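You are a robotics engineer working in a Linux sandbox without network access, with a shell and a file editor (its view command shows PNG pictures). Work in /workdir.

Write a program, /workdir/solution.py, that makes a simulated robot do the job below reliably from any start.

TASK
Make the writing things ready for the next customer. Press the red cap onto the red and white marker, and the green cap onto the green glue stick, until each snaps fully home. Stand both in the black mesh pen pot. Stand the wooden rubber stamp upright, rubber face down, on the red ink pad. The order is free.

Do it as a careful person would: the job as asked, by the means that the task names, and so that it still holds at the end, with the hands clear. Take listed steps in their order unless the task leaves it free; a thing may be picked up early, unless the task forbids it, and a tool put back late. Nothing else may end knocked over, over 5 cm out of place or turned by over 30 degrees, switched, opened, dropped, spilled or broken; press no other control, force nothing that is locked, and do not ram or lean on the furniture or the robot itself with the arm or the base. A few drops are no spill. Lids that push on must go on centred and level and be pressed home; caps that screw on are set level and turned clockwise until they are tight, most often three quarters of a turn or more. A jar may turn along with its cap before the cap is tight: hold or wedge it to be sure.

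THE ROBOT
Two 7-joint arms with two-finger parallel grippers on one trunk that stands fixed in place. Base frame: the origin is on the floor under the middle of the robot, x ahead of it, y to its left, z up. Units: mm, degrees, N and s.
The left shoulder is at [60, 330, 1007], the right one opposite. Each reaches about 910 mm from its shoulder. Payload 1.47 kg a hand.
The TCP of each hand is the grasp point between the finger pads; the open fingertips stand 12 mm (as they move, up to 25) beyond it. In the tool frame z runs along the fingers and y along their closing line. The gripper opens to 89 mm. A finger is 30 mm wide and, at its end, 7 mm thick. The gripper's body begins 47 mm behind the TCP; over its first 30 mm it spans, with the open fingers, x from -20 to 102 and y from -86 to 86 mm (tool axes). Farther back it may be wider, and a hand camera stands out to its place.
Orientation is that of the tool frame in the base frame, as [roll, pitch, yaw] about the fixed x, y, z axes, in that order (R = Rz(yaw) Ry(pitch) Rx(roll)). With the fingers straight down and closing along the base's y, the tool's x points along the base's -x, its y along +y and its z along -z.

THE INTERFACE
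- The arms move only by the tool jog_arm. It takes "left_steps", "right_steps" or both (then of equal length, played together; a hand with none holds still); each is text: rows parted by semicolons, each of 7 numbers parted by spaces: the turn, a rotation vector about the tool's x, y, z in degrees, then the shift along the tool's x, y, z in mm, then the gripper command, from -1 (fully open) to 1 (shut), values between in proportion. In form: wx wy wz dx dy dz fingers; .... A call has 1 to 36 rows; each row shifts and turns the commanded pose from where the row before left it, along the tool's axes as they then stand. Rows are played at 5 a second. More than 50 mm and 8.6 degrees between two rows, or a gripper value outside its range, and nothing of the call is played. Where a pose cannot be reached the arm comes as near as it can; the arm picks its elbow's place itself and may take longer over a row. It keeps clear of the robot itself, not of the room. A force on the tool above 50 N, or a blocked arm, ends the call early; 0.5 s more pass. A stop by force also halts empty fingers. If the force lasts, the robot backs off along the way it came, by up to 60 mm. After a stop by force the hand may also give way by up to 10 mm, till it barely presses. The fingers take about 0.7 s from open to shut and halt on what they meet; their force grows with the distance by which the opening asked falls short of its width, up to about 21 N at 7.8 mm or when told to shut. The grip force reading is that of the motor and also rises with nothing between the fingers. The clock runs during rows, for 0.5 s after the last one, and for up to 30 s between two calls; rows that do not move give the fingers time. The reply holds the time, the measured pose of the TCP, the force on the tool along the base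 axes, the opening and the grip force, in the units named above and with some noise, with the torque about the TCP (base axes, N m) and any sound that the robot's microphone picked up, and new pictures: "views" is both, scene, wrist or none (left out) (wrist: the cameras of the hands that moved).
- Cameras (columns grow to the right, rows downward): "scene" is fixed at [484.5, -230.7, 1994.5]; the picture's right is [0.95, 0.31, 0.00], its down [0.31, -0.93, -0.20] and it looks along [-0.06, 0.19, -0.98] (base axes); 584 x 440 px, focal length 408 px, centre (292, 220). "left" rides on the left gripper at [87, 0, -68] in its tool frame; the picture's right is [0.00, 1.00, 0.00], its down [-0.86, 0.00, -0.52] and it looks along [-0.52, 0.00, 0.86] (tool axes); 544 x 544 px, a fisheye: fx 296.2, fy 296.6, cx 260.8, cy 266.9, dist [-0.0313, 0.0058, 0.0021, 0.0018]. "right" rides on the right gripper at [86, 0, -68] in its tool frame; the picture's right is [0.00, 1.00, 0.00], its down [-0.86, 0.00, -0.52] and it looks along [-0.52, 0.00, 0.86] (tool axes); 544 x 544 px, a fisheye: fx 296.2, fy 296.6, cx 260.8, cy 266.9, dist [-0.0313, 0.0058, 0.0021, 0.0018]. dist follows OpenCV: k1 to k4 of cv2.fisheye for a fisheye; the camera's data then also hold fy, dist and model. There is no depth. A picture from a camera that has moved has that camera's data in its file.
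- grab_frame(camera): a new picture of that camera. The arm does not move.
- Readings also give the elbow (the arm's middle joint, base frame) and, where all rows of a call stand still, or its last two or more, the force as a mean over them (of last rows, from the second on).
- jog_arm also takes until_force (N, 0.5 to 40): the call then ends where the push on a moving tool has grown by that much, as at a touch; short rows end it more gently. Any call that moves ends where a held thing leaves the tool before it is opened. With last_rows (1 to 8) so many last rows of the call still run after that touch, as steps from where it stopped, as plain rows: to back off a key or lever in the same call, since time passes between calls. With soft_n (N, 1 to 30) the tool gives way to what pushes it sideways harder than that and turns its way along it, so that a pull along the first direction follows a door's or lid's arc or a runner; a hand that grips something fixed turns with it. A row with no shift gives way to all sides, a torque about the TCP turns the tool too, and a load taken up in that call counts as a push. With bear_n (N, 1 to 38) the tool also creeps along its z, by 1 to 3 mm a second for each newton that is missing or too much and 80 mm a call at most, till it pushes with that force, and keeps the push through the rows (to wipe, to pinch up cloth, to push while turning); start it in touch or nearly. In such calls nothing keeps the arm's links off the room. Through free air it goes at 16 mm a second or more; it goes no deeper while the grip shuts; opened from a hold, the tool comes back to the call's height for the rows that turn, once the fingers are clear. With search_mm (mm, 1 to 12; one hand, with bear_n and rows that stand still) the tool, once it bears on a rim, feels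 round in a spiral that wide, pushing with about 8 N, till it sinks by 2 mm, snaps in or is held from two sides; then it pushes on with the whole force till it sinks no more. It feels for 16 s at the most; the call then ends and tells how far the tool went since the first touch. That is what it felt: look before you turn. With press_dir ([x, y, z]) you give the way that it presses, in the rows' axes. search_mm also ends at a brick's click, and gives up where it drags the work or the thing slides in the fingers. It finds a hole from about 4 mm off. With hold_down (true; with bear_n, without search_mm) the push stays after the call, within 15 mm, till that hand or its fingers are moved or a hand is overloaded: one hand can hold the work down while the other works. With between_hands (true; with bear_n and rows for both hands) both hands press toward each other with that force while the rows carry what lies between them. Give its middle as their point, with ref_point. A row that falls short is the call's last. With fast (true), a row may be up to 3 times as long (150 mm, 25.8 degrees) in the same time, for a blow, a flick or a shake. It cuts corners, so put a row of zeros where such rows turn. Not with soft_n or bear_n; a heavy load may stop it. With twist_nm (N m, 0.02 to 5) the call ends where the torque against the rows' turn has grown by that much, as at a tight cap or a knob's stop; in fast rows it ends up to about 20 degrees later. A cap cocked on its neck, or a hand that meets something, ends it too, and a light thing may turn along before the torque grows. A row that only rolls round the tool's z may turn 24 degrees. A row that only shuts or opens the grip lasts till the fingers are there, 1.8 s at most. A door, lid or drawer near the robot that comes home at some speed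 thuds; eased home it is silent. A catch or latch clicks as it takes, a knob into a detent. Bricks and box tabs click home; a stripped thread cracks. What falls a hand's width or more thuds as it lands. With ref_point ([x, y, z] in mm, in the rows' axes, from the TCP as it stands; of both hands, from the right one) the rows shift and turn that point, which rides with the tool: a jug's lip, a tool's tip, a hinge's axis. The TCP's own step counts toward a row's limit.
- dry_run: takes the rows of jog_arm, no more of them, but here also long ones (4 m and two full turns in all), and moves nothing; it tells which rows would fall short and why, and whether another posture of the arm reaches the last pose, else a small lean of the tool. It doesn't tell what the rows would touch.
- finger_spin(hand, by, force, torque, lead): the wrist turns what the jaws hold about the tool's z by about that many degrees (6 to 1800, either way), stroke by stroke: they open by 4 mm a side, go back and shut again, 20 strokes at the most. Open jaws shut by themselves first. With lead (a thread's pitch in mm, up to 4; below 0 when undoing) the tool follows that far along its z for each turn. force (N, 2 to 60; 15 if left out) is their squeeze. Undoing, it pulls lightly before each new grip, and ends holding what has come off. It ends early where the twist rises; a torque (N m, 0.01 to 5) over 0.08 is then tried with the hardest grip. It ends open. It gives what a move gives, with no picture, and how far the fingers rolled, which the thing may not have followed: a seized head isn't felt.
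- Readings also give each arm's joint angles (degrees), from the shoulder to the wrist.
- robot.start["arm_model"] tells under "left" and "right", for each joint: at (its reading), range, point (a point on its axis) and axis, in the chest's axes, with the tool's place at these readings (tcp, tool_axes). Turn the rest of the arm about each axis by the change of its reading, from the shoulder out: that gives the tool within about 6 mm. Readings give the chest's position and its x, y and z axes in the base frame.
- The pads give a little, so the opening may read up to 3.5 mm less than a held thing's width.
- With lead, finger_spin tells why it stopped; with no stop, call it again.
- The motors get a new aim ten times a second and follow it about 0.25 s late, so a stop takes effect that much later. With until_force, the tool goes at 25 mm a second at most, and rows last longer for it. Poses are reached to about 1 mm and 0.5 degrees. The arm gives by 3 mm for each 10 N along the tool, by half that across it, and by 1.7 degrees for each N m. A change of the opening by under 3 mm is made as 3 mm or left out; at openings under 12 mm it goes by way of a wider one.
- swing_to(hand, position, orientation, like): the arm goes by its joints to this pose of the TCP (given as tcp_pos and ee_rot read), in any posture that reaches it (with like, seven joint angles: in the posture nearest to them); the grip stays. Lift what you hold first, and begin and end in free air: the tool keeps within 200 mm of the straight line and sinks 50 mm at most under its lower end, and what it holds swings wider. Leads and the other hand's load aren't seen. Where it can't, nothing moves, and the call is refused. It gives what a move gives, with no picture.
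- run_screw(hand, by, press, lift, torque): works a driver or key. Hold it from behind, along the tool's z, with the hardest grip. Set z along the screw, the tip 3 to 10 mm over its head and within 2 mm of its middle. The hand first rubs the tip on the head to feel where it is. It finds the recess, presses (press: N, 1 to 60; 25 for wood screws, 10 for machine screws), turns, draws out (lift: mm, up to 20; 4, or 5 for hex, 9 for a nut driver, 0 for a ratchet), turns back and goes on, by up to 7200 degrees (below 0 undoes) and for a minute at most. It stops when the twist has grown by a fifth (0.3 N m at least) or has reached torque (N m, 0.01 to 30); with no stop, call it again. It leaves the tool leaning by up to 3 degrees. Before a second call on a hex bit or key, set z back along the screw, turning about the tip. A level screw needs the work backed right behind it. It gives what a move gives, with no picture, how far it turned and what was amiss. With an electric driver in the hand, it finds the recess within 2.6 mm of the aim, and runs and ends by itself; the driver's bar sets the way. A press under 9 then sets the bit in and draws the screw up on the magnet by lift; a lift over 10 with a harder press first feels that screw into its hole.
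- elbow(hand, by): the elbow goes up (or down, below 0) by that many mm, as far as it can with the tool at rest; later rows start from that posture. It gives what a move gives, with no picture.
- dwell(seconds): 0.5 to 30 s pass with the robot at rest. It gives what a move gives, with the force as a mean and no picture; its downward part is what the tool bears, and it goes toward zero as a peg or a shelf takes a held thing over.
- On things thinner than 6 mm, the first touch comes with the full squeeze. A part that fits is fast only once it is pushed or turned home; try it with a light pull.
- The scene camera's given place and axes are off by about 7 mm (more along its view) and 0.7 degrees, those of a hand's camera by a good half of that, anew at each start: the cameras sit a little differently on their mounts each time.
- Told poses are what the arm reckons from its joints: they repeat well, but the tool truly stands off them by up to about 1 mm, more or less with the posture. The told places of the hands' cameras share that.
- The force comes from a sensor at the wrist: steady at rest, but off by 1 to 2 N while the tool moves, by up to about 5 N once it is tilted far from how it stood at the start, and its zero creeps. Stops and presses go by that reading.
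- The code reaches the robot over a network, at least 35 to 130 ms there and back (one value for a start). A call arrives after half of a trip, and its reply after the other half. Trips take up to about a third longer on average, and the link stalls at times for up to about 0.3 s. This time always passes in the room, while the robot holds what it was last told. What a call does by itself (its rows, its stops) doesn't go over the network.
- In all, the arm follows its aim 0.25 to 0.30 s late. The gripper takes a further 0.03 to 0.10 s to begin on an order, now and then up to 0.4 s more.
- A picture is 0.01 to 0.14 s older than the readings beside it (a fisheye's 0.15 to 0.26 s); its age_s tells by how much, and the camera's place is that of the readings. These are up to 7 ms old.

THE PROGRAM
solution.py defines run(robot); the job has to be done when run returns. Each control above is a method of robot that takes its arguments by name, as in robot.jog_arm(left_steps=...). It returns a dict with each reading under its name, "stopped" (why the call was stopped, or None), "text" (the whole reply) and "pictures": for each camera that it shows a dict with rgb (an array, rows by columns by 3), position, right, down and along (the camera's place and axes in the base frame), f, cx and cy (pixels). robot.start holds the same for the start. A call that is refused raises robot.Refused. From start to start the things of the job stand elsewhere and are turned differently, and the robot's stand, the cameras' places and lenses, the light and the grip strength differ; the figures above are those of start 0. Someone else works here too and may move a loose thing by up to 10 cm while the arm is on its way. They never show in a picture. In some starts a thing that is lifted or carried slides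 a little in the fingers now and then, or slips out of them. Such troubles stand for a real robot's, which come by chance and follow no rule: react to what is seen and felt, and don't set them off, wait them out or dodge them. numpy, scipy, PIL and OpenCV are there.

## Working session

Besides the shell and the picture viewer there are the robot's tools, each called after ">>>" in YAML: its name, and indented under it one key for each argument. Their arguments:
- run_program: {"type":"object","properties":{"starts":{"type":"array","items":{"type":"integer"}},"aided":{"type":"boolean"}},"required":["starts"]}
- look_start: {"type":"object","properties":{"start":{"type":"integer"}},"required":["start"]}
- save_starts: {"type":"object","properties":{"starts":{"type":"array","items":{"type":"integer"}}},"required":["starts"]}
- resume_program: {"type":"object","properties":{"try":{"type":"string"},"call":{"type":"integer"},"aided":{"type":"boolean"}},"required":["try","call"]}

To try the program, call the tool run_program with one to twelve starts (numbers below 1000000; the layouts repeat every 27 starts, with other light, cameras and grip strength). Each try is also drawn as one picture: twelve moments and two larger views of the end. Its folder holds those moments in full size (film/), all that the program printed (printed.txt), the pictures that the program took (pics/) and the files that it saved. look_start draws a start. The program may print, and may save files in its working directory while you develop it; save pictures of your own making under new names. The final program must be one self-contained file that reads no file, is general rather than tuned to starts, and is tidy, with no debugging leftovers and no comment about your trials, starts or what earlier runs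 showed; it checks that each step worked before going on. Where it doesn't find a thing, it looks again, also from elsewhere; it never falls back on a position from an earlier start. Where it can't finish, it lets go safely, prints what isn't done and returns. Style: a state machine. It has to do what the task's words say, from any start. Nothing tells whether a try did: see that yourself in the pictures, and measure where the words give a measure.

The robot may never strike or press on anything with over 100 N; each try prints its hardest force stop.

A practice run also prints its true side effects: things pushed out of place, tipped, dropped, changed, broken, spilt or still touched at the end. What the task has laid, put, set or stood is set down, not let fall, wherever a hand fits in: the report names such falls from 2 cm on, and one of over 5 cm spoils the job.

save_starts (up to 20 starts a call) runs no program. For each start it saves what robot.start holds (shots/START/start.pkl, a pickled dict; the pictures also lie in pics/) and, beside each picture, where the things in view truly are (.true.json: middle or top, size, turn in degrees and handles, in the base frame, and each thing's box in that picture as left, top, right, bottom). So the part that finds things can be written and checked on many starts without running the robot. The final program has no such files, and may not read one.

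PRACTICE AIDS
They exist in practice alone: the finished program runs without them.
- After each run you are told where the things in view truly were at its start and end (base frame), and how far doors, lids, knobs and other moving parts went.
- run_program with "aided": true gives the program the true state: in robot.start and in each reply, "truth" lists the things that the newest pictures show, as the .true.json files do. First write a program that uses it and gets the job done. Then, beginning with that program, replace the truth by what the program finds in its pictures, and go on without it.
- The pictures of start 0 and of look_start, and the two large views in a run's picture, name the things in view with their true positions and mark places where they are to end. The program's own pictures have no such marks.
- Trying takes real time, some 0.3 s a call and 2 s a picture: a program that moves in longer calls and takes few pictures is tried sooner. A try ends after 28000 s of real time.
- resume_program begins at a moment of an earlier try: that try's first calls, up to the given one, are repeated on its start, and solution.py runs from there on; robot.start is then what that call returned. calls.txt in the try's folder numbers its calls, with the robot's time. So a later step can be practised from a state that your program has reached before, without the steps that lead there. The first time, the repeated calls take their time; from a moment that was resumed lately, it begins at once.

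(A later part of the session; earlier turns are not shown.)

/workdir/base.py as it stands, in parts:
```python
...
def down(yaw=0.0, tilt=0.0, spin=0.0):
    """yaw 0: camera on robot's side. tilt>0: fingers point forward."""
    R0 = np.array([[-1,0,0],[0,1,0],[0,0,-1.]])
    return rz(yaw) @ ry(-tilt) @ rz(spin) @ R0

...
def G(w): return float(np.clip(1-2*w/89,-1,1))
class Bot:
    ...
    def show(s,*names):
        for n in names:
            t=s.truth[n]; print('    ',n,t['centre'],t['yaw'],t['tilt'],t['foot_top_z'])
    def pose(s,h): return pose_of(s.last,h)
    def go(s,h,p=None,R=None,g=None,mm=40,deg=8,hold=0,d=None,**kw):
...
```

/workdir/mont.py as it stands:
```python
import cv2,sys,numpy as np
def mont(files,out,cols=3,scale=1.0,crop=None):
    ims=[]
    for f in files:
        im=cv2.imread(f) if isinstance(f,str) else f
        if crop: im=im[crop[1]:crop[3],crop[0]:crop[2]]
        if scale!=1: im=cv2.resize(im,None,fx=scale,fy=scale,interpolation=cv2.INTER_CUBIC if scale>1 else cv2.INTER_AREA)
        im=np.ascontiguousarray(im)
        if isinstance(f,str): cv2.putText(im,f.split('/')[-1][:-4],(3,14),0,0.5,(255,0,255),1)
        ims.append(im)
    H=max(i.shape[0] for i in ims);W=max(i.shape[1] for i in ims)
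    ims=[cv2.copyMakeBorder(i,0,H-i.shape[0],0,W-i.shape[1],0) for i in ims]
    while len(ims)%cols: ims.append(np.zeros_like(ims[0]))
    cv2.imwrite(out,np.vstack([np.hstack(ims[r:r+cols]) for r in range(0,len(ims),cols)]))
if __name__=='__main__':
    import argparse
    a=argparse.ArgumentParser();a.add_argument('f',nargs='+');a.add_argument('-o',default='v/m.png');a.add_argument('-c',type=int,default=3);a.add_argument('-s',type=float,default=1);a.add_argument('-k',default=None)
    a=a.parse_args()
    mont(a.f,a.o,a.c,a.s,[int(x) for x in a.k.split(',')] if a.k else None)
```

```bash
cd /workdir; cut -c1-200 $(ls -d runs/* | tail -1)/printed.txt
```

```text
2.4 right at [ 429.7 -249.6 1025.3] err [-0.3  0.4  0.3] 0.1 F [0.0, -0.2, 0.0] w 49.9 0.0 stop None {}
4.1 right at [ 429.9 -249.8  935.7] err [-0.1  0.2 -0.3] 0.1 F [0.0, 0.1, 0.0] w 49.9 0.0 stop None {}
5.8 right at [ 429.8 -249.7  935.8] err [-0.2  0.3 -0.2] 0.1 F [-0.04, 0.04, -0.1] w 24.5 20.9 stop None {}
7.4 right at [ 429.6 -249.6 1047.2] err [-0.4  0.4  1.2] 0.2 F [0.1, 0.1, -0.2] w 24.5 20.8 stop None {}
9.5 right at [ 392.2  -67.6 1033.1] err [0.2 0.4 0.1] 0.1 F [0.06, 0.35, 0.03] w 24.5 21.1 stop None {}
     glue stick [392.0, -68.0, 954.0] -23.0 0 [910.0, 999.0]
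     glue stick cap [392.0, -68.0, 1023.0] -90.0 0 [1007.0, 1038.0]
11.4 right at [ 391.8  -67.5 1015.6] err [-0.2  0.5  0.6] 0.2 F [-0.02, 0.13, -0.13] w 24.5 20.9 stop None {}
12.7 right at [ 391.9  -67.4 1014.5] err [-0.1  0.6  0.5] 0.2 F [-0.08, 0.05, -0.12] w 24.5 20.7 stop None {}
13.9 right at [ 391.7  -67.5 1013.3] err [-0.3  0.5  0.3] 0.2 F [-0.01, 0.05, -0.17] w 24.5 21.1 stop None {}
15.2 right at [ 391.8  -67.8 1012.2] err [-0.2  0.2  0.2] 0.2 F [-0.08, -0.01, -0.1] w 24.5 20.8 stop None {}
16.4 right at [ 391.8  -67.6 1011.3] err [-0.2  0.4  0.3] 0.2 F [-0.06, -0.05, -0.1] w 24.5 21.3 stop None {}
17.7 right at [ 391.8  -67.7 1010.3] err [-0.2  0.3  0.3] 0.2 F [-0.03, -0.05, -0.14] w 24.5 20.5 stop None {}
19.0 right at [ 391.8  -67.5 1009.4] err [-0.2  0.5  0.4] 0.2 F [0.04, 0.03, -0.14] w 24.5 21.0 stop None {}
20.2 right at [ 391.8  -67.7 1008.3] err [-0.2  0.3  0.3] 0.2 F [0.0, -0.03, -0.12] w 24.5 21.0 stop None {}
21.5 right at [ 392.   -67.3 1007.3] err [0.  0.7 0.3] 0.2 F [-0.01, -0.1, -0.12] w 24.5 20.5 stop None {}
22.8 right at [ 392.   -67.6 1006.3] err [0.  0.4 0.3] 0.2 F [0.02, -0.06, -0.15] w 24.5 20.9 stop None {}
24.1 right at [ 391.8  -67.8 1005.2] err [-0.2  0.2  0.2] 0.2 F [-0.08, 0.03, -0.14] w 24.5 20.7 stop None {}
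25.3 right at [ 392.   -67.6 1004.1] err [0.  0.4 0.1] 0.2 F [-0.08, 0.07, -0.1] w 24.5 20.7 stop None {}
26.6 right at [ 392.   -67.6 1003.5] err [0.  0.4 0.5] 0.2 F [-0.04, 0.1, 0.59] w 24.5 20.8 stop None {}
27.8 right at [ 392.   -67.6 1003.5] err [0.  0.4 1.5] 0.2 F [-0.21, -0.14, 2.46] w 24.5 20.5 stop None {}
29.1 right at [ 392.1  -67.5 1003.5] err [0.1 0.5 2.5] 0.2 F [-0.54, -0.47, 4.28] w 24.5 21.3 stop None {}
30.4 right at [ 392.3  -67.3 1003.5] err [0.3 0.7 3.5] 0.1 F [-0.86, -0.8, 5.88] w 24.5 20.7 stop None {}
31.7 right at [ 392.1  -67.4 1003.5] err [0.1 0.6 4.5] 0.2 F [-0.4, -1.07, 7.29] w 24.5 20.5 stop None {}
33.0 right at [ 392.3  -67.4 1003.4] err [0.3 0.6 5.4] 0.3 F [-1.41, -0.87, 8.93] w 24.5 21.0 stop None {}
34.3 right at [ 392.3  -67.4 1003.4] err [0.3 0.6 6.4] 0.3 F [-1.06, -1.49, 10.41] w 24.5 20.8 stop None {}
35.5 right at [ 392.4  -67.1 1003.4] err [0.4 0.9 7.4] 0.3 F [-1.31, -1.81, 12.07] w 24.5 21.2 stop None {}
36.8 right at [ 392.5  -67.5 1003.3] err [0.5 0.5 8.3] 0.4 F [-2.15, -1.24, 13.57] w 24.5 21.2 stop None {}
38.0 right at [ 392.8  -67.1 1003. ] err [0.8 0.9 9. ] 0.4 F [-1.61, -2.09, 14.6] w 24.5 21.0 stop None {}
39.3 right at [ 393.1  -66.9 1003.1] err [ 1.1  1.1 10.1] 0.5 F [-2.15, -1.36, 14.91] w 24.5 21.1 stop None {}
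40.5 right at [ 393.   -66.8 1000.6] err [1.  1.2 8.6] 0.4 F [-1.32, -1.68, 13.63] w 24.5 20.8 stop None {}
41.8 right at [ 392.9  -67.  1000.6] err [0.9 1.  9.6] 0.6 F [-1.05, -0.74, 14.44] w 24.5 21.4 stop None {}
43.1 right at [ 393.3  -66.9 1000.6] err [ 1.3  1.1 10.6] 0.5 F [-2.55, -1.5, 16.43] w 24.5 20.9 stop None {}
44.3 right at [ 393.1  -66.9 1000.5] err [ 1.1  1.1 11.5] 0.6 F [-2.35, -1.69, 17.7] w 24.5 21.1 stop None {}
45.6 right at [ 393.1  -66.9 1000.5] err [ 1.1  1.1 12.5] 0.6 F [-2.49, -2.01, 19.29] w 24.5 20.2 stop None {}
46.9 right at [ 393.2  -66.8 1000.3] err [ 1.2  1.2 13.3] 0.6 F [-2.79, -2.34, 20.64] w 24.5 20.7 stop None {}
48.1 right at [ 393.4  -66.7 1000.1] err [ 1.4  1.3 14.1] 0.6 F [-3.19, -2.78, 22.15] w 24.5 20.5 stop None {}
49.4 right at [ 393.7  -66.6 1000.2] err [ 1.7  1.4 15.2] 0.8 F [-3.62, -3.18, 24.12] w 24.5 20.9 stop None {}
50.6 right at [ 394.1  -66.3 1000. ] err [ 2.1  1.7 16. ] 0.8 F [-3.78, -3.34, 25.22] w 24.5 21.2 stop None {}
51.9 right at [394.  -66.5 999.3] err [ 2.   1.5 16.3] 0.9 F [-3.19, -3.41, 24.79] w 24.5 20.8 stop None {}
53.2 right at [394.4 -66.7 999.1] err [ 2.4  1.3 17.1] 0.9 F [-4.07, -4.02, 27.08] w 24.5 20.6 stop None {}
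54.4 right at [394.4 -66.5 999.1] err [ 2.4  1.5 18.1] 0.9 F [-4.14, -4.09, 28.24] w 24.5 20.9 stop None {}
55.7 right at [394.6 -66.1 999. ] err [ 2.6  1.9 19. ] 0.9 F [-4.41, -4.37, 29.75] w 24.5 20.6 stop None {}
57.0 right at [394.7 -66.  998.9] err [ 2.7  2.  19.9] 0.9 F [-4.38, -4.3, 30.03] w 24.5 20.9 stop None {}
58.2 right at [395.  -65.7 999. ] err [ 3.   2.3 21. ] 0.9 F [-4.84, -4.79, 31.68] w 24.5 21.1 stop None {}
59.5 right at [394.8 -65.7 998.9] err [ 2.8  2.3 21.9] 1.1 F [-4.45, -4.95, 32.99] w 24.5 21.3 stop None {}
60.8 right at [394.8 -65.6 998.9] err [ 2.8  2.4 22.9] 1.2 F [-4.45, -5.09, 34.54] w 24.5 20.8 stop None {}
62.0 right at [394.9 -65.7 998.8] err [ 2.9  2.3 23.8] 1.2 F [-4.91, -5.5, 36.17] w 24.5 21.1 stop None {}
time_s: 62.0
left_tcp_pos: [387.9, 50.6, 1297.1]
left_ee_rot: [180.0, 0.0, -179.9]
left_contact_force: [-0.2, 0.0, 0.1]
left_mean force: [-0.27, -0.01, 0.03]
left_ft_torque: [-0.01, -0.04, 0.02]
left_grip_width: 88.7
left_finger_force: 0.0
left_joint angles: [35.7, 15.4, 7.8, 37.8, -2.5, 126.9, -138.3]
left_elbow: [159.8, 250.0, 1276.0]
right_tcp_pos: [394.9, -65.7, 998.8]
right_ee_rot: [179.4, 1.0, -179.9]
right_contact_force: [-4.8, -5.4, 36.1]
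right_mean force: [-4.91, -5.5, 36.17]
right_ft_torque: [-0.33, 0.15, -0.02]
right_grip_width: 24.5
right_finger_force: 21.1
right_joint angles: [53.1, -10.4, -13.8, 122.8, -2.8, 66.2, -139.5]
right_elbow: [68.0, -340.3, 1304.1]
right joints allow a turn about the tool's z of: [320.0, -40.0]
chest position: [-0.4, -0.2, 1007.0]
chest axes: [[1.0, 0.0, 0.0006], [0.0, 1.0, 0.0001], [-0.0006, -0.0001, 1.0]]
63.3 right at [395.  -65.5 998.8] err [ 3.   2.5 23.8] 1.2 F [-4.56, -5.22, 35.99] w 24.5 21.2 stop None {}
     glue stick [395.0, -65.0, 954.0] -23.0 0 [910.0, 999.0]
     glue stick cap [395.0, -66.0, 993.0] -90.0 1 [977.0, 1008.0]
65.1 right at [ 391.8  -67.7 1015.5] err [-0.2  0.3  0.5] 0.2 F [0.02, -0.03, -0.16] w 24.5 20.8 stop None {}
     glue stick [391.0, -68.0, 954.0] -23.0 0 [910.0, 999.0]
     glue stick cap [392.0, -68.0, 1010.0] -90.0 1 [994.0, 1025.0]
```

```bash
cd /workdir; P=runs/004_start0/pics; ls $P/*.png; python3 mont.py $(ls $P/*_right.png | tail -4) -c 4 -s 2 -k 160,200,370,470
```

```text
runs/004_start0/pics/000_left.png
runs/004_start0/pics/000_right.png
runs/004_start0/pics/000_scene.png
runs/004_start0/pics/003_right.png
runs/004_start0/pics/006_right.png
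runs/004_start0/pics/059_right.png
runs/004_start0/pics/060_right.png
```

View /workdir/v/m.png

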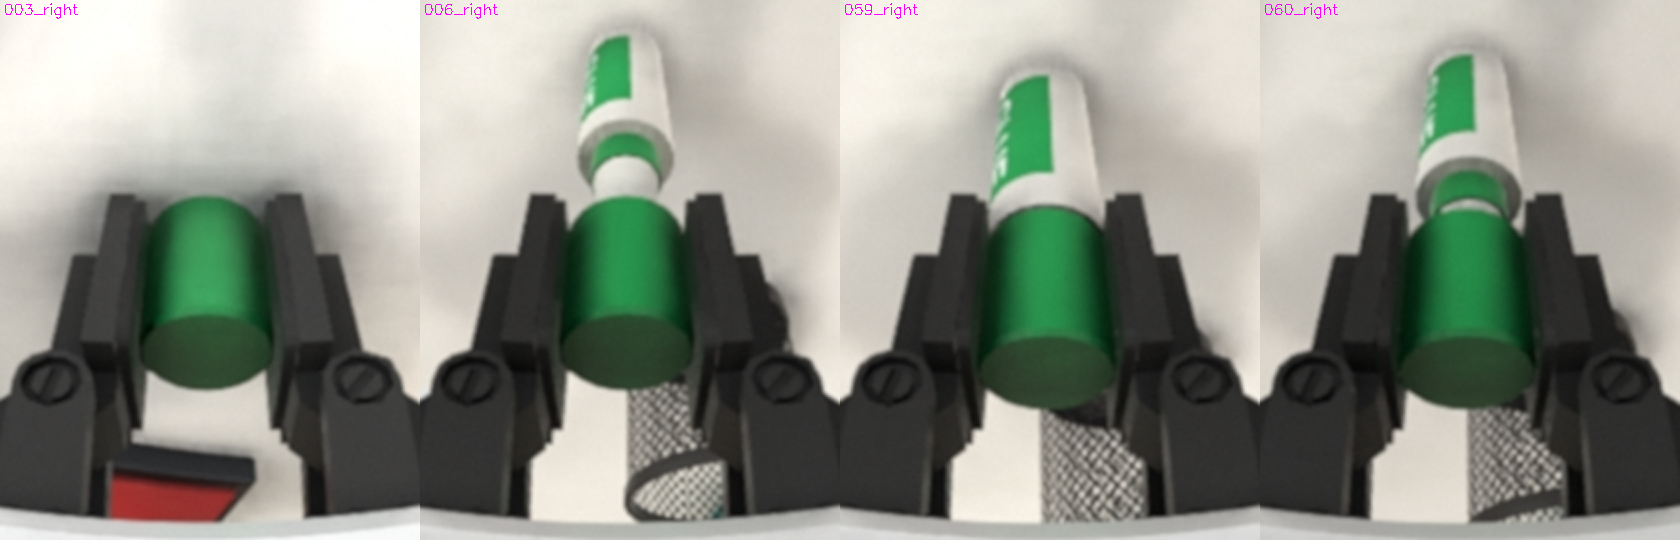

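```bash
cd /workdir; cat > exp2.py <<'E'
def run(robot):
    b=Bot(robot)
    T=b.truth
    c=np.array(T['glue stick cap']['centre'])
    b.go('right',c+[0,0,100],down(0),g=G(50))
    b.go('right',[c[0],c[1],910+31-5],mm=25,hold=1)
    b.go('right',g=1,hold=2)
    b.go('right',d=[0,0,110],mm=25)
    c=np.array(T['glue stick']['centre'])
    b.go('right',[c[0],c[1],999+26+8],hold=2)
    b.go('right',d=[0,0,-40],mm=3,until_force=3)
    b.go('right',g=G(45),hold=2,views='wrist')
    b.show('glue stick','glue stick cap')
    b.go('right',d=[0,0,40],mm=20)
    b.go('right',g=1,hold=2,views='wrist')
    b.go('right',d=[0,0,-40],mm=3,until_force=3)
    for i in range(40):
        r=b.go('right',d=[0,0,-1.5],hold=2)
        if r['right_mean force'][2]>46 or r['stopped']: break
    print(r['text'])
    b.go('right',hold=1,views='wrist')
    b.show('glue stick','glue stick cap')
    b.go('right',d=[0,0,50],mm=10,hold=2,views='wrist')
    b.show('glue stick','glue stick cap')
E
cat base.py exp2.py > solution.py
```

```text
(no output)
```

>>> run_program:
  starts: [0]
  aided: true

```text
start 0: the program ran to its end; ended at 50 s after 34 calls; force stops 0; side effects: none; picture: runs/005_start0/film.png
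truly, at the start (base frame, mm): marker middle [437.0, 100.0, 919.0], turned -90.0 degrees; pen pot middle [534.0, -28.0, 959.0], turned 27.0 degrees; glue stick middle [392.0, -68.0, 954.0], turned -23.0 degrees; rubber stamp middle [779.0, -328.0, 949.0], turned 176.0 degrees; ink pad middle [572.0, -282.0, 917.0], turned 165.0 degrees; marker cap middle [420.0, 200.0, 932.0], turned -90.0 degrees; glue stick cap middle [430.0, -250.0, 925.0], turned -90.0 degrees
truly, at the end (base frame, mm): marker middle [437.0, 100.0, 919.0], turned -90.0 degrees; pen pot middle [534.0, -28.0, 959.0], turned 27.0 degrees; glue stick middle [396.0, -65.0, 955.0], turned -22.0 degrees; rubber stamp middle [779.0, -328.0, 949.0], turned 176.0 degrees; ink pad middle [572.0, -282.0, 917.0], turned 165.0 degrees; glue stick cap middle [396.0, -65.0, 992.0], turned -90.0 degrees; marker cap middle [420.0, 200.0, 932.0], turned -90.0 degrees; receipt card middle [655.0, -210.0, 910.0], turned -94.0 degrees; top right unit drawer middle [577.0, -170.0, 780.0], slid to 0.0 (shut 0.0, open 475.0); ink pad lid middle [553.0, -352.0, 936.0], turned to 150.0 degrees (shut 0.0, open 150.0); scribbled gift card middle [645.0, 130.0, 910.0], turned -102.0 degrees; wrapped gift middle [765.0, 80.0, 940.0], turned -98.0 degrees; gift card middle [640.0, 260.0, 910.0], turned -88.0 degrees; bell plunger middle [660.0, -410.0, 966.0], slid to -0.0 (shut 0.0, open 4.0)
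truly, parts that move: ink pad lid turns from 0 (shut) to 150 (open) degrees: 150 at the start, 150 to 150 on the way, 150 at the end; bell plunger slides from 0 (shut) to 4 (open) mm: -0 at the start, -0 to -0 on the way, -0 at the end; top right unit drawer slides from 0 (shut) to 475 (open) mm: 0 at the start, 0 to 0 on the way, 0 at the end; second right unit drawer slides from 0 (shut) to 475 (open) mm: 0 at the start, 0 to 0 on the way, 0 at the end
 1031.1] err [ 1.6  1.1 16.4] 1.0 F [-3.22, -2.4, 26.1] w 0.0 14.7 stop None {}
35.3 right at [ 393.7  -65.6 1031.1] err [ 2.   1.6 17.9] 1.1 F [-3.5, -2.49, 27.77] w 0.0 15.2 stop None {}
36.6 right at [ 393.7  -66.  1031. ] err [ 2.   1.2 19.3] 1.2 F [-3.82, -2.81, 30.48] w 0.0 14.7 stop None {}
37.8 right at [ 394.4  -65.  1031.4] err [ 2.7  2.2 21.2] 1.2 F [-4.18, -2.86, 32.49] w 0.0 15.0 stop None {}
39.1 right at [ 394.1  -65.5 1031.5] err [ 2.4  1.7 22.8] 1.4 F [-3.94, -3.32, 34.85] w 0.0 15.2 stop None {}
40.4 right at [ 394.4  -65.4 1031.5] err [ 2.7  1.8 24.3] 1.4 F [-4.7, -3.36, 36.73] w 0.0 14.9 stop None {}
41.6 right at [ 394.6  -65.3 1031.4] err [ 2.9  1.9 25.7] 1.5 F [-5.0, -3.59, 38.85] w 0.0 15.0 stop None {}
42.9 right at [ 394.7  -65.2 1030.9] err [ 3.   2.  26.7] 1.6 F [-5.03, -3.96, 41.01] w 0.0 14.9 stop None {}
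44.2 right at [ 394.9  -65.2 1030.9] err [ 3.2  2.  28.2] 1.6 F [-4.96, -4.25, 42.52] w 0.0 15.0 stop None {}
45.5 right at [ 395.2  -64.8 1030.9] err [ 3.5  2.4 29.7] 1.7 F [-5.42, -4.48, 45.43] w 0.0 14.8 stop None {}
46.7 right at [ 395.4  -64.1 1031.1] err [ 3.7  3.1 31.4] 1.8 F [-5.67, -4.55, 47.13] w 0.0 14.7 stop None {}
time_s: 46.7
left_tcp_pos: [387.5, 50.6, 1297.2]
left_ee_rot: [-179.9, 0.1, -179.9]
left_contact_force: [-0.2, -0.1, 0.1]
left_mean force: [-0.26, 0.01, 0.12]
left_ft_torque: [0.01, -0.02, 0.03]
left_grip_width: 88.7
left_finger_force: 0.1
left_joint angles: [35.7, 15.4, 7.8, 37.8, -2.5, 126.9, -138.3]
left_elbow: [159.8, 250.0, 1276.0]
right_tcp_pos: [395.4, -64.1, 1031.1]
right_ee_rot: [178.5, 0.9, -179.8]
right_contact_force: [-5.6, -4.6, 47.1]
right_mean force: [-5.67, -4.55, 47.13]
right_ft_torque: [-0.11, 0.48, 0.03]
right_grip_width: 0.0
right_finger_force: 14.7
right_joint angles: [52.7, -11.3, -13.4, 118.5, -2.1, 70.9, -140.1]
right_elbow: [64.9, -343.1, 1304.0]
right joints allow a turn about the tool's z of: [320.0, -40.0]
chest position: [-0.8, 0.1, 1006.9]
chest axes: [[1.0, 0.0, 0.0008], [0.0, 1.0, 0.0], [-0.0008, 0.0, 1.0]]
47.8 right at [ 395.5  -64.2 1031.1] err [ 3.8  3.  31.4] 1.8 F [-5.54, -4.66, 47.04] w 0.0 15.1 stop None {}
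     glue stick [396.0, -65.0, 955.0] -22.0 1 [910.0, 999.0]
     glue stick cap [397.0, -64.0, 992.0] -90.0 1 [976.0, 1008.0]
49.9 right at [ 391.4  -68.2 1049.7] err [-0.3 -1.   0. ] 0.0 F [0.02, 0.02, -0.03] w 0.0 16.5 stop None {}
     glue stick [396.0, -65.0, 954.0] -22.0 0 [910.0, 999.0]
     glue stick cap [396.0, -65.0, 992.0] -90.0 0 [976.0, 1007.0]
```

```bash
cd /workdir; cut -c1-200 $(ls -d runs/* | tail -1)/printed.txt | grep -v '^left\|^right\|^chest'
```

```text
2.4 right at [ 429.7 -249.6 1025.3] err [-0.3  0.4  0.3] 0.1 F [0.0, -0.2, 0.0] w 49.9 0.0 stop None {}
4.1 right at [ 429.9 -249.8  935.7] err [-0.1  0.2 -0.3] 0.1 F [0.0, 0.1, 0.0] w 49.9 0.0 stop None {}
5.8 right at [ 429.8 -249.7  935.8] err [-0.2  0.3 -0.2] 0.1 F [-0.04, 0.04, -0.1] w 24.5 20.9 stop None {}
7.4 right at [ 429.7 -249.5 1046.2] err [-0.3  0.5  0.2] 0.2 F [0.1, 0.2, -0.1] w 24.5 20.9 stop None {}
9.5 right at [ 391.7  -67.7 1033.6] err [-0.3  0.3  0.6] 0.1 F [0.06, 0.36, -0.03] w 24.5 20.9 stop None {}
12.6 right at [ 392.   -67.4 1003.4] err [ 0.   0.6 10.4] 0.2 F [-0.1, -0.2, 0.4] w 24.5 21.0 stop stopped in row 12 (right hand): the force on the tool changed by as much as was asked; the commanded 
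14.1 right at [ 392.   -67.4 1003.3] err [ 0.   0.  -0.1] 0.1 F [-0.04, -0.01, -0.11] w 45.0 0.2 stop None {}
     glue stick [392.0, -68.0, 954.0] -23.0 0 [910.0, 999.0]
     glue stick cap [392.0, -68.0, 993.0] -90.0 0 [977.0, 1008.0]
15.4 right at [ 391.9  -67.7 1043.6] err [-0.1 -0.3  0.2] 0.1 F [-0.2, -0.3, -0.2] w 45.0 0.1 stop None {}
17.1 right at [ 391.7  -67.5 1043.2] err [-0.3 -0.1 -0.2] 0.0 F [-0.05, -0.11, -0.04] w 0.0 16.6 stop None {}
18.8 right at [ 391.7  -67.2 1032.7] err [-0.3  0.2 29.3] 0.0 F [-0.2, 0.0, 0.6] w 0.0 14.7 stop stopped in row 6 (right hand): the force on the tool changed by as much as was asked; the commanded pos
20.1 right at [ 391.8  -67.6 1032.6] err [ 0.1 -0.4  1.4] 0.1 F [-0.62, 0.2, 3.18] w 0.0 15.0 stop None {}
21.4 right at [ 392.   -67.4 1032.5] err [ 0.3 -0.2  2.8] 0.1 F [-0.86, -0.25, 4.95] w 0.0 15.2 stop None {}
22.6 right at [ 392.3  -67.3 1032.6] err [ 0.6 -0.1  4.4] 0.2 F [-1.08, -0.45, 6.6] w 0.0 14.7 stop None {}
23.9 right at [ 392.3  -67.3 1032.5] err [ 0.6 -0.1  5.8] 0.4 F [-1.38, -0.58, 9.66] w 0.0 14.7 stop None {}
25.1 right at [ 392.1  -67.7 1032.4] err [ 0.4 -0.5  7.2] 0.4 F [-1.65, -0.31, 11.06] w 0.0 14.6 stop None {}
26.4 right at [ 392.3  -67.4 1032.4] err [ 0.6 -0.2  8.7] 0.6 F [-1.62, -1.1, 13.98] w 0.0 15.4 stop None {}
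27.7 right at [ 392.4  -67.4 1032.3] err [ 0.7 -0.2 10.1] 0.6 F [-2.17, -0.91, 15.71] w 0.0 14.9 stop None {}
29.0 right at [ 392.9  -66.  1032.3] err [ 1.2  1.2 11.6] 0.8 F [-2.04, -1.36, 18.42] w 0.0 14.8 stop None {}
30.2 right at [ 392.8  -66.  1032.1] err [ 1.1  1.2 12.9] 0.8 F [-2.12, -1.41, 19.73] w 0.0 15.0 stop None {}
31.5 right at [ 392.9  -66.8 1031.2] err [ 1.2  0.4 13.5] 0.8 F [-2.85, -1.66, 20.96] w 0.0 15.1 stop None {'heard': 'snap'}
32.8 right at [ 393.   -66.7 1031.2] err [ 1.3  0.5 15. ] 0.9 F [-2.85, -2.09, 23.26] w 0.0 14.9 stop None {}
34.0 right at [ 393.3  -66.1 1031.1] err [ 1.6  1.1 16.4] 1.0 F [-3.22, -2.4, 26.1] w 0.0 14.7 stop None {}
35.3 right at [ 393.7  -65.6 1031.1] err [ 2.   1.6 17.9] 1.1 F [-3.5, -2.49, 27.77] w 0.0 15.2 stop None {}
36.6 right at [ 393.7  -66.  1031. ] err [ 2.   1.2 19.3] 1.2 F [-3.82, -2.81, 30.48] w 0.0 14.7 stop None {}
37.8 right at [ 394.4  -65.  1031.4] err [ 2.7  2.2 21.2] 1.2 F [-4.18, -2.86, 32.49] w 0.0 15.0 stop None {}
39.1 right at [ 394.1  -65.5 1031.5] err [ 2.4  1.7 22.8] 1.4 F [-3.94, -3.32, 34.85] w 0.0 15.2 stop None {}
40.4 right at [ 394.4  -65.4 1031.5] err [ 2.7  1.8 24.3] 1.4 F [-4.7, -3.36, 36.73] w 0.0 14.9 stop None {}
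41.6 right at [ 394.6  -65.3 1031.4] err [ 2.9  1.9 25.7] 1.5 F [-5.0, -3.59, 38.85] w 0.0 15.0 stop None {}
42.9 right at [ 394.7  -65.2 1030.9] err [ 3.   2.  26.7] 1.6 F [-5.03, -3.96, 41.01] w 0.0 14.9 stop None {}
44.2 right at [ 394.9  -65.2 1030.9] err [ 3.2  2.  28.2] 1.6 F [-4.96, -4.25, 42.52] w 0.0 15.0 stop None {}
45.5 right at [ 395.2  -64.8 1030.9] err [ 3.5  2.4 29.7] 1.7 F [-5.42, -4.48, 45.43] w 0.0 14.8 stop None {}
46.7 right at [ 395.4  -64.1 1031.1] err [ 3.7  3.1 31.4] 1.8 F [-5.67, -4.55, 47.13] w 0.0 14.7 stop None {}
time_s: 46.7
47.8 right at [ 395.5  -64.2 1031.1] err [ 3.8  3.  31.4] 1.8 F [-5.54, -4.66, 47.04] w 0.0 15.1 stop None {}
     glue stick [396.0, -65.0, 955.0] -22.0 1 [910.0, 999.0]
     glue stick cap [397.0, -64.0, 992.0] -90.0 1 [976.0, 1008.0]
49.9 right at [ 391.4  -68.2 1049.7] err [-0.3 -1.   0. ] 0.0 F [0.02, 0.02, -0.03] w 0.0 16.5 stop None {}
     glue stick [396.0, -65.0, 954.0] -22.0 0 [910.0, 999.0]
     glue stick cap [396.0, -65.0, 992.0] -90.0 0 [976.0, 1007.0]
```

```bash
cd /workdir; cat > exp3.py <<'E'
def run(robot):
    b=Bot(robot)
    T=b.truth
    h='left'
    c=np.array(T['marker']['centre'])
    b.go(h,[c[0],c[1]+50,1150],down(0,0,90),g=G(40))
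    b.go(h,[c[0],c[1],1100],down(0,0,180))
    butt=c+[63.5,0,0]
    s=62
    p=np.array([butt[0]-s-6.7,c[1],939.4])
    b.go(h,p+[0,0,60],down(0,45,180),hold=2,views='wrist')
    print(b.last['left_joint angles'],b.last['left_elbow'])
    b.go(h,p,mm=15,hold=2,views='both')
    print(b.last['left_joint angles'],b.last['left_elbow'])
    b.go(h,g=1,hold=2,views='wrist')
    b.show('marker')
    b.go(h,d=[0,0,90],mm=20,hold=2,views='wrist')
    b.show('marker')
    b.go(h,[440,100,910+s+6.7+15],down(0,-45,180),hold=2,views='both')
    print(b.last['left_joint angles'],b.last['left_elbow'])
    b.show('marker')
    b.go(h,d=[0,0,-25],mm=3,until_force=2,views='wrist')
    b.show('marker')
    b.go(h,g=G(45),hold=2,views='wrist')
    b.show('marker')
    b.go(h,d=[50,0,50],mm=15,hold=2,views='wrist')
    b.show('marker')
    b.go(h,[450,150,1120],down(0,0,180),hold=2,views='wrist')
    c=np.array(T['marker cap']['centre'])
    b.go(h,[c[0],c[1],1100],down(0,0,180))
    b.go(h,[c[0],c[1],955+2],mm=25,hold=2,views='wrist')
    b.go(h,g=1,hold=2,views='wrist')
    b.go(h,d=[0,0,140],mm=25)
    c=np.array(T['marker']['centre'])
    b.go(h,[c[0],c[1],1037+47+8],hold=2,views='wrist')
    b.show('marker','marker cap')
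    b.go(h,d=[0,0,-55],mm=4,until_force=3,views='wrist')
    b.show('marker','marker cap')
    b.go(h,g=G(40),hold=2,views='wrist')
    b.show('marker','marker cap')
    b.go(h,d=[0,0,35],mm=20)
    b.go(h,g=1,hold=2,views='wrist')
    b.go(h,d=[0,0,-40],mm=3,until_force=3)
    for i in range(40):
        r=b.go(h,d=[0,0,-2],hold=1)
        if r['left_contact_force'][2]>44 or r['stopped'] or r.get('heard'): break
    b.go(h,hold=1,views='wrist')
    b.show('marker','marker cap')
    b.go(h,d=[0,0,50],mm=5,hold=2,views='wrist')
    b.show('marker','marker cap')
    # gripper outline
    b.go('left',[450,100,1200],down(0,0,180),g=-1)
    b.go('right',[450,-120,1250],down(90,45,-90))
    b.go('right',[450,-80,1260],down(90,60,180-360),hold=2,views='wrist')
E
cat base.py exp3.py | sed '/# gripper outline/,$d' > solution.py
```

```text
(no output)
```

>>> run_program:
  starts: [0]
  aided: true

```text
start 0: the program ran to its end; ended at 54 s after 29 calls; force stops 0; side effects: none; picture: runs/006_start0/film.png
truly, at the start (base frame, mm): marker middle [437.0, 100.0, 919.0], turned -90.0 degrees; pen pot middle [534.0, -28.0, 959.0], turned 27.0 degrees; glue stick middle [392.0, -68.0, 954.0], turned -23.0 degrees; rubber stamp middle [779.0, -328.0, 949.0], turned 176.0 degrees; ink pad middle [572.0, -282.0, 917.0], turned 165.0 degrees; marker cap middle [420.0, 200.0, 932.0], turned -90.0 degrees; glue stick cap middle [430.0, -250.0, 925.0], turned -90.0 degrees
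truly, at the end (base frame, mm): marker middle [421.0, 101.0, 973.0], turned -171.0 degrees; pen pot middle [534.0, -28.0, 959.0], turned 27.0 degrees; glue stick middle [392.0, -68.0, 954.0], turned -23.0 degrees; rubber stamp middle [779.0, -328.0, 949.0], turned 176.0 degrees; ink pad middle [572.0, -282.0, 917.0], turned 165.0 degrees; marker cap middle [421.0, 101.0, 1023.0], turned -75.0 degrees; scribbled gift card middle [645.0, 130.0, 910.0], turned -102.0 degrees; gift card middle [640.0, 260.0, 910.0], turned -88.0 degrees; wrapped gift middle [765.0, 80.0, 940.0], turned -98.0 degrees; glue stick cap middle [430.0, -250.0, 925.0], turned -90.0 degrees; box lid middle [675.0, 410.0, 1005.0], turned -86.0 degrees; packing tape strip middle [775.0, 240.0, 911.0], turned -90.0 degrees; gift box middle [675.0, 410.0, 958.0], turned -86.0 degrees; receipt card middle [655.0, -210.0, 910.0], turned -94.0 degrees; tape strip backing card middle [795.0, 240.0, 911.0], turned -90.0 degrees
truly, parts that move: top right unit drawer slides from 0 (shut) to 475 (open) mm: 0 at the start, 0 to 0 on the way, 0 at the end
.4 1096.7] err [-0.2  0.4 -0.3] 0.4 F [-0.1, -0.1, -0.2] w 17.7 19.8 stop None {}
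34.0 left at [ 419.6  101.1 1091.9] err [-0.4  0.1 -0.1] 0.4 F [-0.18, -0.29, 0.11] w 17.7 20.6 stop None {}
     marker [420.0, 101.0, 974.0] -171.0 0 [910.0, 1037.0]
     marker cap [421.0, 101.0, 1067.0] -90.0 0 [1045.0, 1090.0]
37.4 left at [ 420.2  101.2 1047.5] err [ 0.2  0.2 10.5] 0.4 F [-0.3, 0.0, 0.1] w 17.1 20.1 stop stopped in row 13 (left hand): the force on the tool changed by as much as was asked; the commanded pose now lies on the row's line, as far along as the tool got {}
     marker [421.0, 101.0, 974.0] -171.0 0 [910.0, 1037.0]
     marker cap [421.0, 101.0, 1024.0] -75.0 0 [1002.0, 1047.0]
38.8 left at [ 420.3  101.2 1047.5] err [0.1 0.  0. ] 0.0 F [-0.21, 0.03, 0.09] w 39.7 0.1 stop None {}
     marker [420.0, 101.0, 973.0] -171.0 0 [910.0, 1037.0]
     marker cap [421.0, 101.0, 1024.0] -75.0 0 [1001.0, 1046.0]
39.9 left at [ 419.8  101.1 1082.2] err [-0.4 -0.1 -0.3] 0.0 F [-0.2, 0.1, -0.3] w 39.7 0.0 stop None {}
41.5 left at [ 419.6  101.2 1082.6] err [-0.6  0.   0.1] 0.0 F [-0.26, 0.08, -0.15] w 0.0 16.8 stop None {}
43.5 left at [ 420.2  101.1 1070.9] err [ 0.  -0.1 28.4] 0.0 F [-0.2, 0.3, 0.5] w 0.0 14.7 stop stopped in row 6 (left hand): the force on the tool changed by as much as was asked; the commanded pose now lies on the row's line, as far along as the tool got {}
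44.5 left at [ 420.5  100.9 1070.8] err [ 0.3 -0.2  1.9] 0.1 F [-0.4, 0.3, 3.2] w 0.0 14.9 stop None {}
45.6 left at [ 420.4  101.  1070.7] err [ 0.2 -0.1  3.8] 0.3 F [-0.8, 0.3, 6.5] w 0.0 15.1 stop None {}
46.7 left at [ 420.2  100.  1070.6] err [ 0.  -1.1  5.7] 0.4 F [-0.6, 0.5, 9.2] w 0.0 15.2 stop None {}
47.7 left at [ 421.    99.9 1070.4] err [ 0.8 -1.2  7.5] 0.5 F [-1.1, 0.3, 12.2] w 0.0 15.2 stop None {}
48.8 left at [ 421.    99.4 1070.1] err [ 0.8 -1.7  9.2] 0.7 F [-1.3, 0.3, 14.8] w 0.0 15.1 stop None {}
49.9 left at [ 420.8  100.  1069.5] err [ 0.6 -1.1 10.6] 0.7 F [-1.1, 0.7, 15.8] w 0.0 14.9 stop None {'heard': 'snap'}
50.9 left at [ 420.8  100.1 1069.5] err [ 0.6 -1.  10.6] 0.7 F [-1.1, 0.68, 15.83] w 0.0 14.8 stop None {}
     marker [421.0, 100.0, 974.0] -171.0 1 [910.0, 1037.0]
     marker cap [422.0, 100.0, 1023.0] -75.0 1 [1000.0, 1045.0]
54.0 left at [ 419.9  101.1 1108.8] err [-0.3  0.  -0.1] 0.0 F [-0.32, 0.0, 0.06] w 0.0 17.6 stop None {}
     marker [421.0, 101.0, 973.0] -171.0 0 [910.0, 1037.0]
     marker cap [421.0, 101.0, 1023.0] -75.0 0 [1000.0, 1045.0]
```

```bash
cd /workdir; cut -c1-170 $(ls -d runs/* | tail -1)/printed.txt | grep -v '^left\|^right\|^chest'; ls $(ls -d runs/* | tail -1)/pics/*.png
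```

```text
3.0 left at [ 437.   151.  1150.7] err [0.  1.  0.7] 0.3 F [-0.1, -0.1, 0.3] w 40.3 0.0 stop None {}
6.1 left at [ 437.3  100.2 1099.8] err [ 0.3  0.2 -0.2] 0.2 F [0.0, 0.0, 0.2] w 40.3 0.0 stop None {}
8.3 left at [431.8 100.7 999.2] err [ 0.   0.7 -0.2] 0.3 F [-0.23, -0.06, -0.15] w 40.3 0.0 stop None {}
[8.2, -30.9, 28.6, 152.8, -33.4, 21.2, 65.6] [-53.9, 320.9, 1282.0]
10.2 left at [431.8 100.8 939.2] err [ 0.   0.8 -0.2] 0.4 F [-0.18, 0.19, -0.27] w 40.3 0.1 stop None {}
[-7.9, -27.2, 42.9, 156.0, -45.3, 10.5, 79.9] [-34.2, 281.0, 1285.2]
11.9 left at [431.8 100.9 939.2] err [ 0.   0.9 -0.2] 0.4 F [-0.17, 0.17, -0.07] w 17.7 21.0 stop None {}
     marker [437.0, 100.0, 919.0] -90.0 90 [909.0, 929.0]
14.0 left at [ 431.4  100.6 1029.3] err [-0.4  0.6 -0.1] 0.4 F [-0.27, 0.18, -0.17] w 17.7 21.5 stop None {}
     marker [436.0, 100.0, 1009.0] -90.0 90 [999.0, 1019.0]
17.4 left at [440.  100.8 993.8] err [0.  0.8 0.1] 0.4 F [-0.12, 0.09, 0.6] w 17.7 20.7 stop None {}
[17.4, 30.1, 5.9, 75.5, 14.8, 115.9, 25.1] [242.0, 266.9, 1233.9]
     marker [420.0, 101.0, 989.0] -171.0 1 [925.0, 1052.0]
19.5 left at [440.2 101.  978.7] err [ 0.2  1.  10. ] 0.4 F [0.0, -0.2, 0.6] w 17.7 21.2 stop stopped in row 7 (left hand): the force on the tool changed by as much as wa
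     marker [420.0, 101.0, 974.0] -171.0 1 [910.0, 1037.0]
21.0 left at [440.3 101.  978.7] err [0.1 0.  0. ] 0.0 F [-0.03, -0.12, 0.38] w 45.0 0.0 stop None {}
     marker [420.0, 101.0, 974.0] -171.0 0 [910.0, 1037.0]
23.1 left at [ 490.   101.2 1028.7] err [-0.2  0.2  0. ] 0.4 F [-0.21, -0.1, 0.68] w 45.0 0.1 stop None {}
     marker [420.0, 101.0, 974.0] -171.0 0 [910.0, 1037.0]
25.5 left at [ 449.9  150.4 1119.4] err [-0.1  0.4 -0.6] 0.4 F [-0.14, 0.15, 0.01] w 45.0 0.1 stop None {}
26.6 left at [ 420.1  200.  1099.2] err [ 0.1  0.  -0.8] 0.4 F [-0.1, -0.2, 0.0] w 45.0 0.0 stop None {}
28.8 left at [419.  199.8 956.7] err [-1.  -0.2 -0.3] 0.4 F [0.16, -0.04, -0.25] w 45.0 0.1 stop None {}
30.5 left at [419.  199.8 956.9] err [-1.  -0.2 -0.1] 0.4 F [-0.12, 0.03, 0.1] w 17.7 21.2 stop None {}
32.4 left at [ 419.8  200.4 1096.7] err [-0.2  0.4 -0.3] 0.4 F [-0.1, -0.1, -0.2] w 17.7 19.8 stop None {}
34.0 left at [ 419.6  101.1 1091.9] err [-0.4  0.1 -0.1] 0.4 F [-0.18, -0.29, 0.11] w 17.7 20.6 stop None {}
     marker [420.0, 101.0, 974.0] -171.0 0 [910.0, 1037.0]
     marker cap [421.0, 101.0, 1067.0] -90.0 0 [1045.0, 1090.0]
37.4 left at [ 420.2  101.2 1047.5] err [ 0.2  0.2 10.5] 0.4 F [-0.3, 0.0, 0.1] w 17.1 20.1 stop stopped in row 13 (left hand): the force on the tool changed by as much a
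     marker [421.0, 101.0, 974.0] -171.0 0 [910.0, 1037.0]
     marker cap [421.0, 101.0, 1024.0] -75.0 0 [1002.0, 1047.0]
38.8 left at [ 420.3  101.2 1047.5] err [0.1 0.  0. ] 0.0 F [-0.21, 0.03, 0.09] w 39.7 0.1 stop None {}
     marker [420.0, 101.0, 973.0] -171.0 0 [910.0, 1037.0]
     marker cap [421.0, 101.0, 1024.0] -75.0 0 [1001.0, 1046.0]
39.9 left at [ 419.8  101.1 1082.2] err [-0.4 -0.1 -0.3] 0.0 F [-0.2, 0.1, -0.3] w 39.7 0.0 stop None {}
41.5 left at [ 419.6  101.2 1082.6] err [-0.6  0.   0.1] 0.0 F [-0.26, 0.08, -0.15] w 0.0 16.8 stop None {}
43.5 left at [ 420.2  101.1 1070.9] err [ 0.  -0.1 28.4] 0.0 F [-0.2, 0.3, 0.5] w 0.0 14.7 stop stopped in row 6 (left hand): the force on the tool changed by as much as 
44.5 left at [ 420.5  100.9 1070.8] err [ 0.3 -0.2  1.9] 0.1 F [-0.4, 0.3, 3.2] w 0.0 14.9 stop None {}
45.6 left at [ 420.4  101.  1070.7] err [ 0.2 -0.1  3.8] 0.3 F [-0.8, 0.3, 6.5] w 0.0 15.1 stop None {}
46.7 left at [ 420.2  100.  1070.6] err [ 0.  -1.1  5.7] 0.4 F [-0.6, 0.5, 9.2] w 0.0 15.2 stop None {}
47.7 left at [ 421.    99.9 1070.4] err [ 0.8 -1.2  7.5] 0.5 F [-1.1, 0.3, 12.2] w 0.0 15.2 stop None {}
48.8 left at [ 421.    99.4 1070.1] err [ 0.8 -1.7  9.2] 0.7 F [-1.3, 0.3, 14.8] w 0.0 15.1 stop None {}
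49.9 left at [ 420.8  100.  1069.5] err [ 0.6 -1.1 10.6] 0.7 F [-1.1, 0.7, 15.8] w 0.0 14.9 stop None {'heard': 'snap'}
50.9 left at [ 420.8  100.1 1069.5] err [ 0.6 -1.  10.6] 0.7 F [-1.1, 0.68, 15.83] w 0.0 14.8 stop None {}
     marker [421.0, 100.0, 974.0] -171.0 1 [910.0, 1037.0]
     marker cap [422.0, 100.0, 1023.0] -75.0 1 [1000.0, 1045.0]
54.0 left at [ 419.9  101.1 1108.8] err [-0.3  0.  -0.1] 0.0 F [-0.32, 0.0, 0.06] w 0.0 17.6 stop None {}
     marker [421.0, 101.0, 973.0] -171.0 0 [910.0, 1037.0]
     marker cap [421.0, 101.0, 1023.0] -75.0 0 [1000.0, 1045.0]
runs/006_start0/pics/000_left.png
runs/006_start0/pics/000_right.png
runs/006_start0/pics/000_scene.png
runs/006_start0/pics/004_left.png
runs/006_start0/pics/005_left.png
runs/006_start0/pics/005_scene.png
runs/006_start0/pics/006_left.png
runs/006_start0/pics/007_left.png
runs/006_start0/pics/008_left.png
runs/006_start0/pics/008_scene.png
runs/006_start0/pics/009_left.png
runs/006_start0/pics/010_left.png
runs/006_start0/pics/011_left.png
runs/006_start0/pics/013_left.png
runs/006_start0/pics/015_left.png
runs/006_start0/pics/017_left.png
runs/006_start0/pics/019_left.png
runs/006_start0/pics/021_left.png
runs/006_start0/pics/022_left.png
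runs/006_start0/pics/025_left.png
runs/006_start0/pics/034_left.png
runs/006_start0/pics/036_left.png
```

```bash
cd /workdir; P=runs/006_start0/pics; python3 mont.py $P/00{4,6,8}_left.png $P/0{11,13,15,19,22,36}_left.png -c 5 -s 0.7
```

```text
(no output)
```

View /workdir/v/m.png

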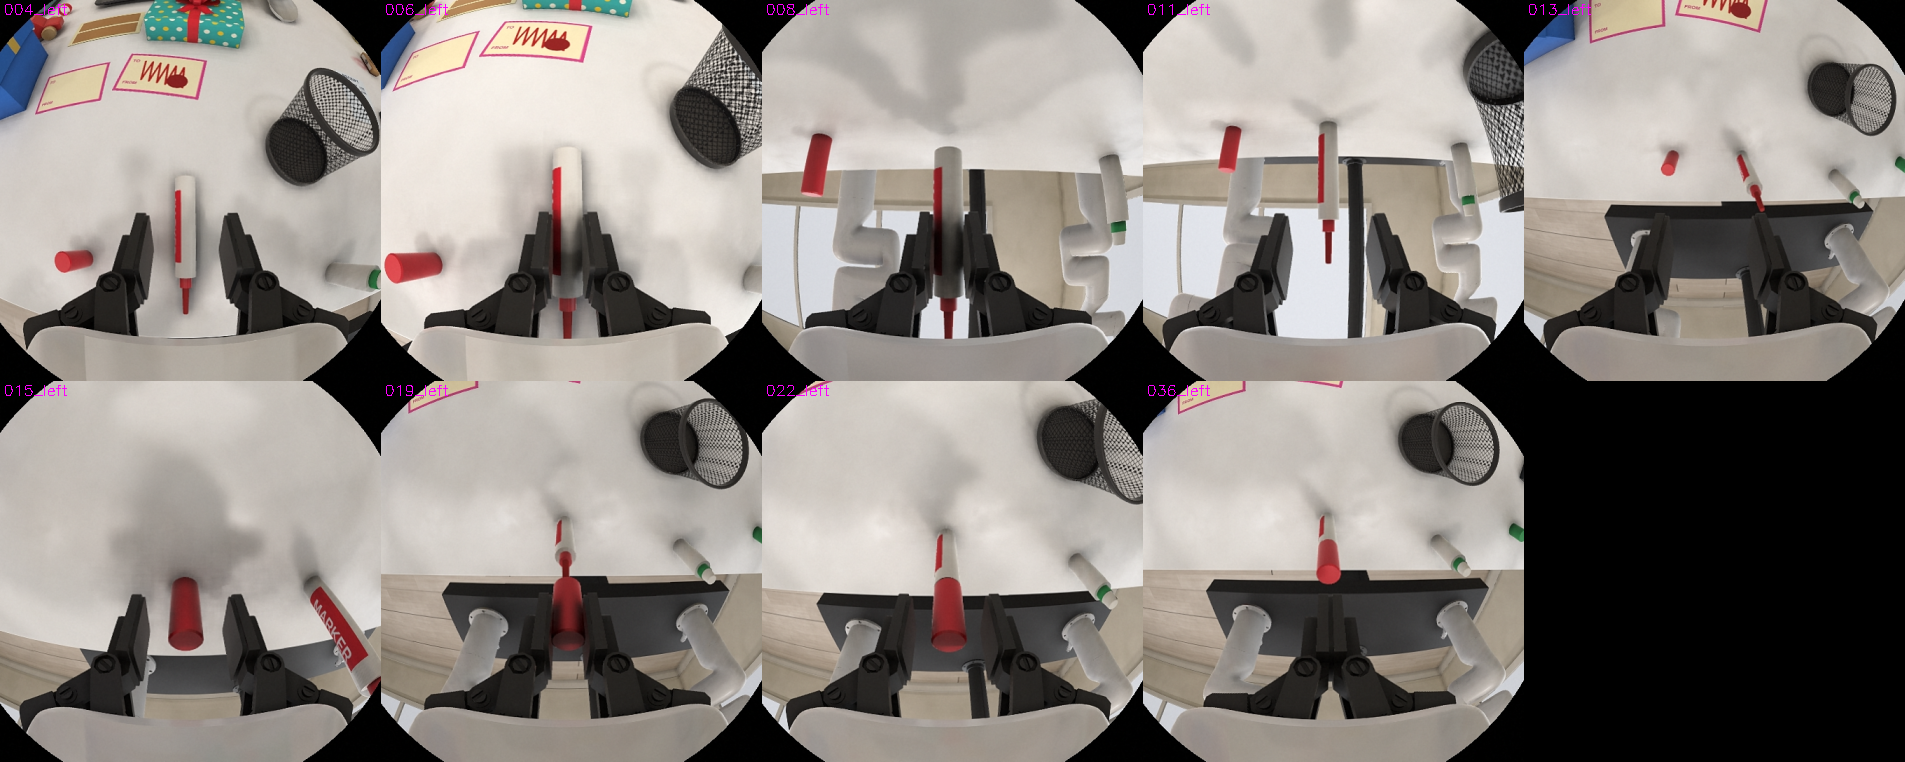

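```bash
cd /workdir; cat > exp4.py <<'E'
def run(robot):
    b=Bot(robot)
    T=b.truth
    b.go('left',[450,150,1200],down(0,0,90))
    b.go('right',[400,-250,1250],down(0,0,-120))
    b.go('right',[450,-250,1250],down(0,0,-270))
    b.go('right',[450,-150,1280],down(90,55,0),hold=2)
    log=[]
    def shot():
        r=robot.grab_frame(camera='right')
        log.append((b.pose('left'),b.last['left_grip_width'],r['pictures']['right']))
    for hd in (90,180):
        b.go('left',[450,100,1220],down(0,0,hd))
        for w in (89,45,0):
            b.go('left',g=G(w),hold=3,views='wrist'); shot()
    pickle.dump(log,open('grip.pkl','wb'))
    c=np.array(T['marker cap']['centre'])
    b.go('left',[c[0],c[1],1100],down(0,0,180),g=G(45))
    b.go('left',[c[0],c[1],955+2],mm=25,hold=2)
    b.go('left',g=1,hold=2)
    b.go('left',d=[0,0,300])
    b.go('left',[450,-50,1290],down(-90,80,270),hold=2); shot()
    b.go('left',[450,-90,1290],down(-90,80,270),hold=2); shot()
    pickle.dump(log,open('grip.pkl','wb'))
E
cat base.py exp4.py > solution.py
```

```text
(no output)
```

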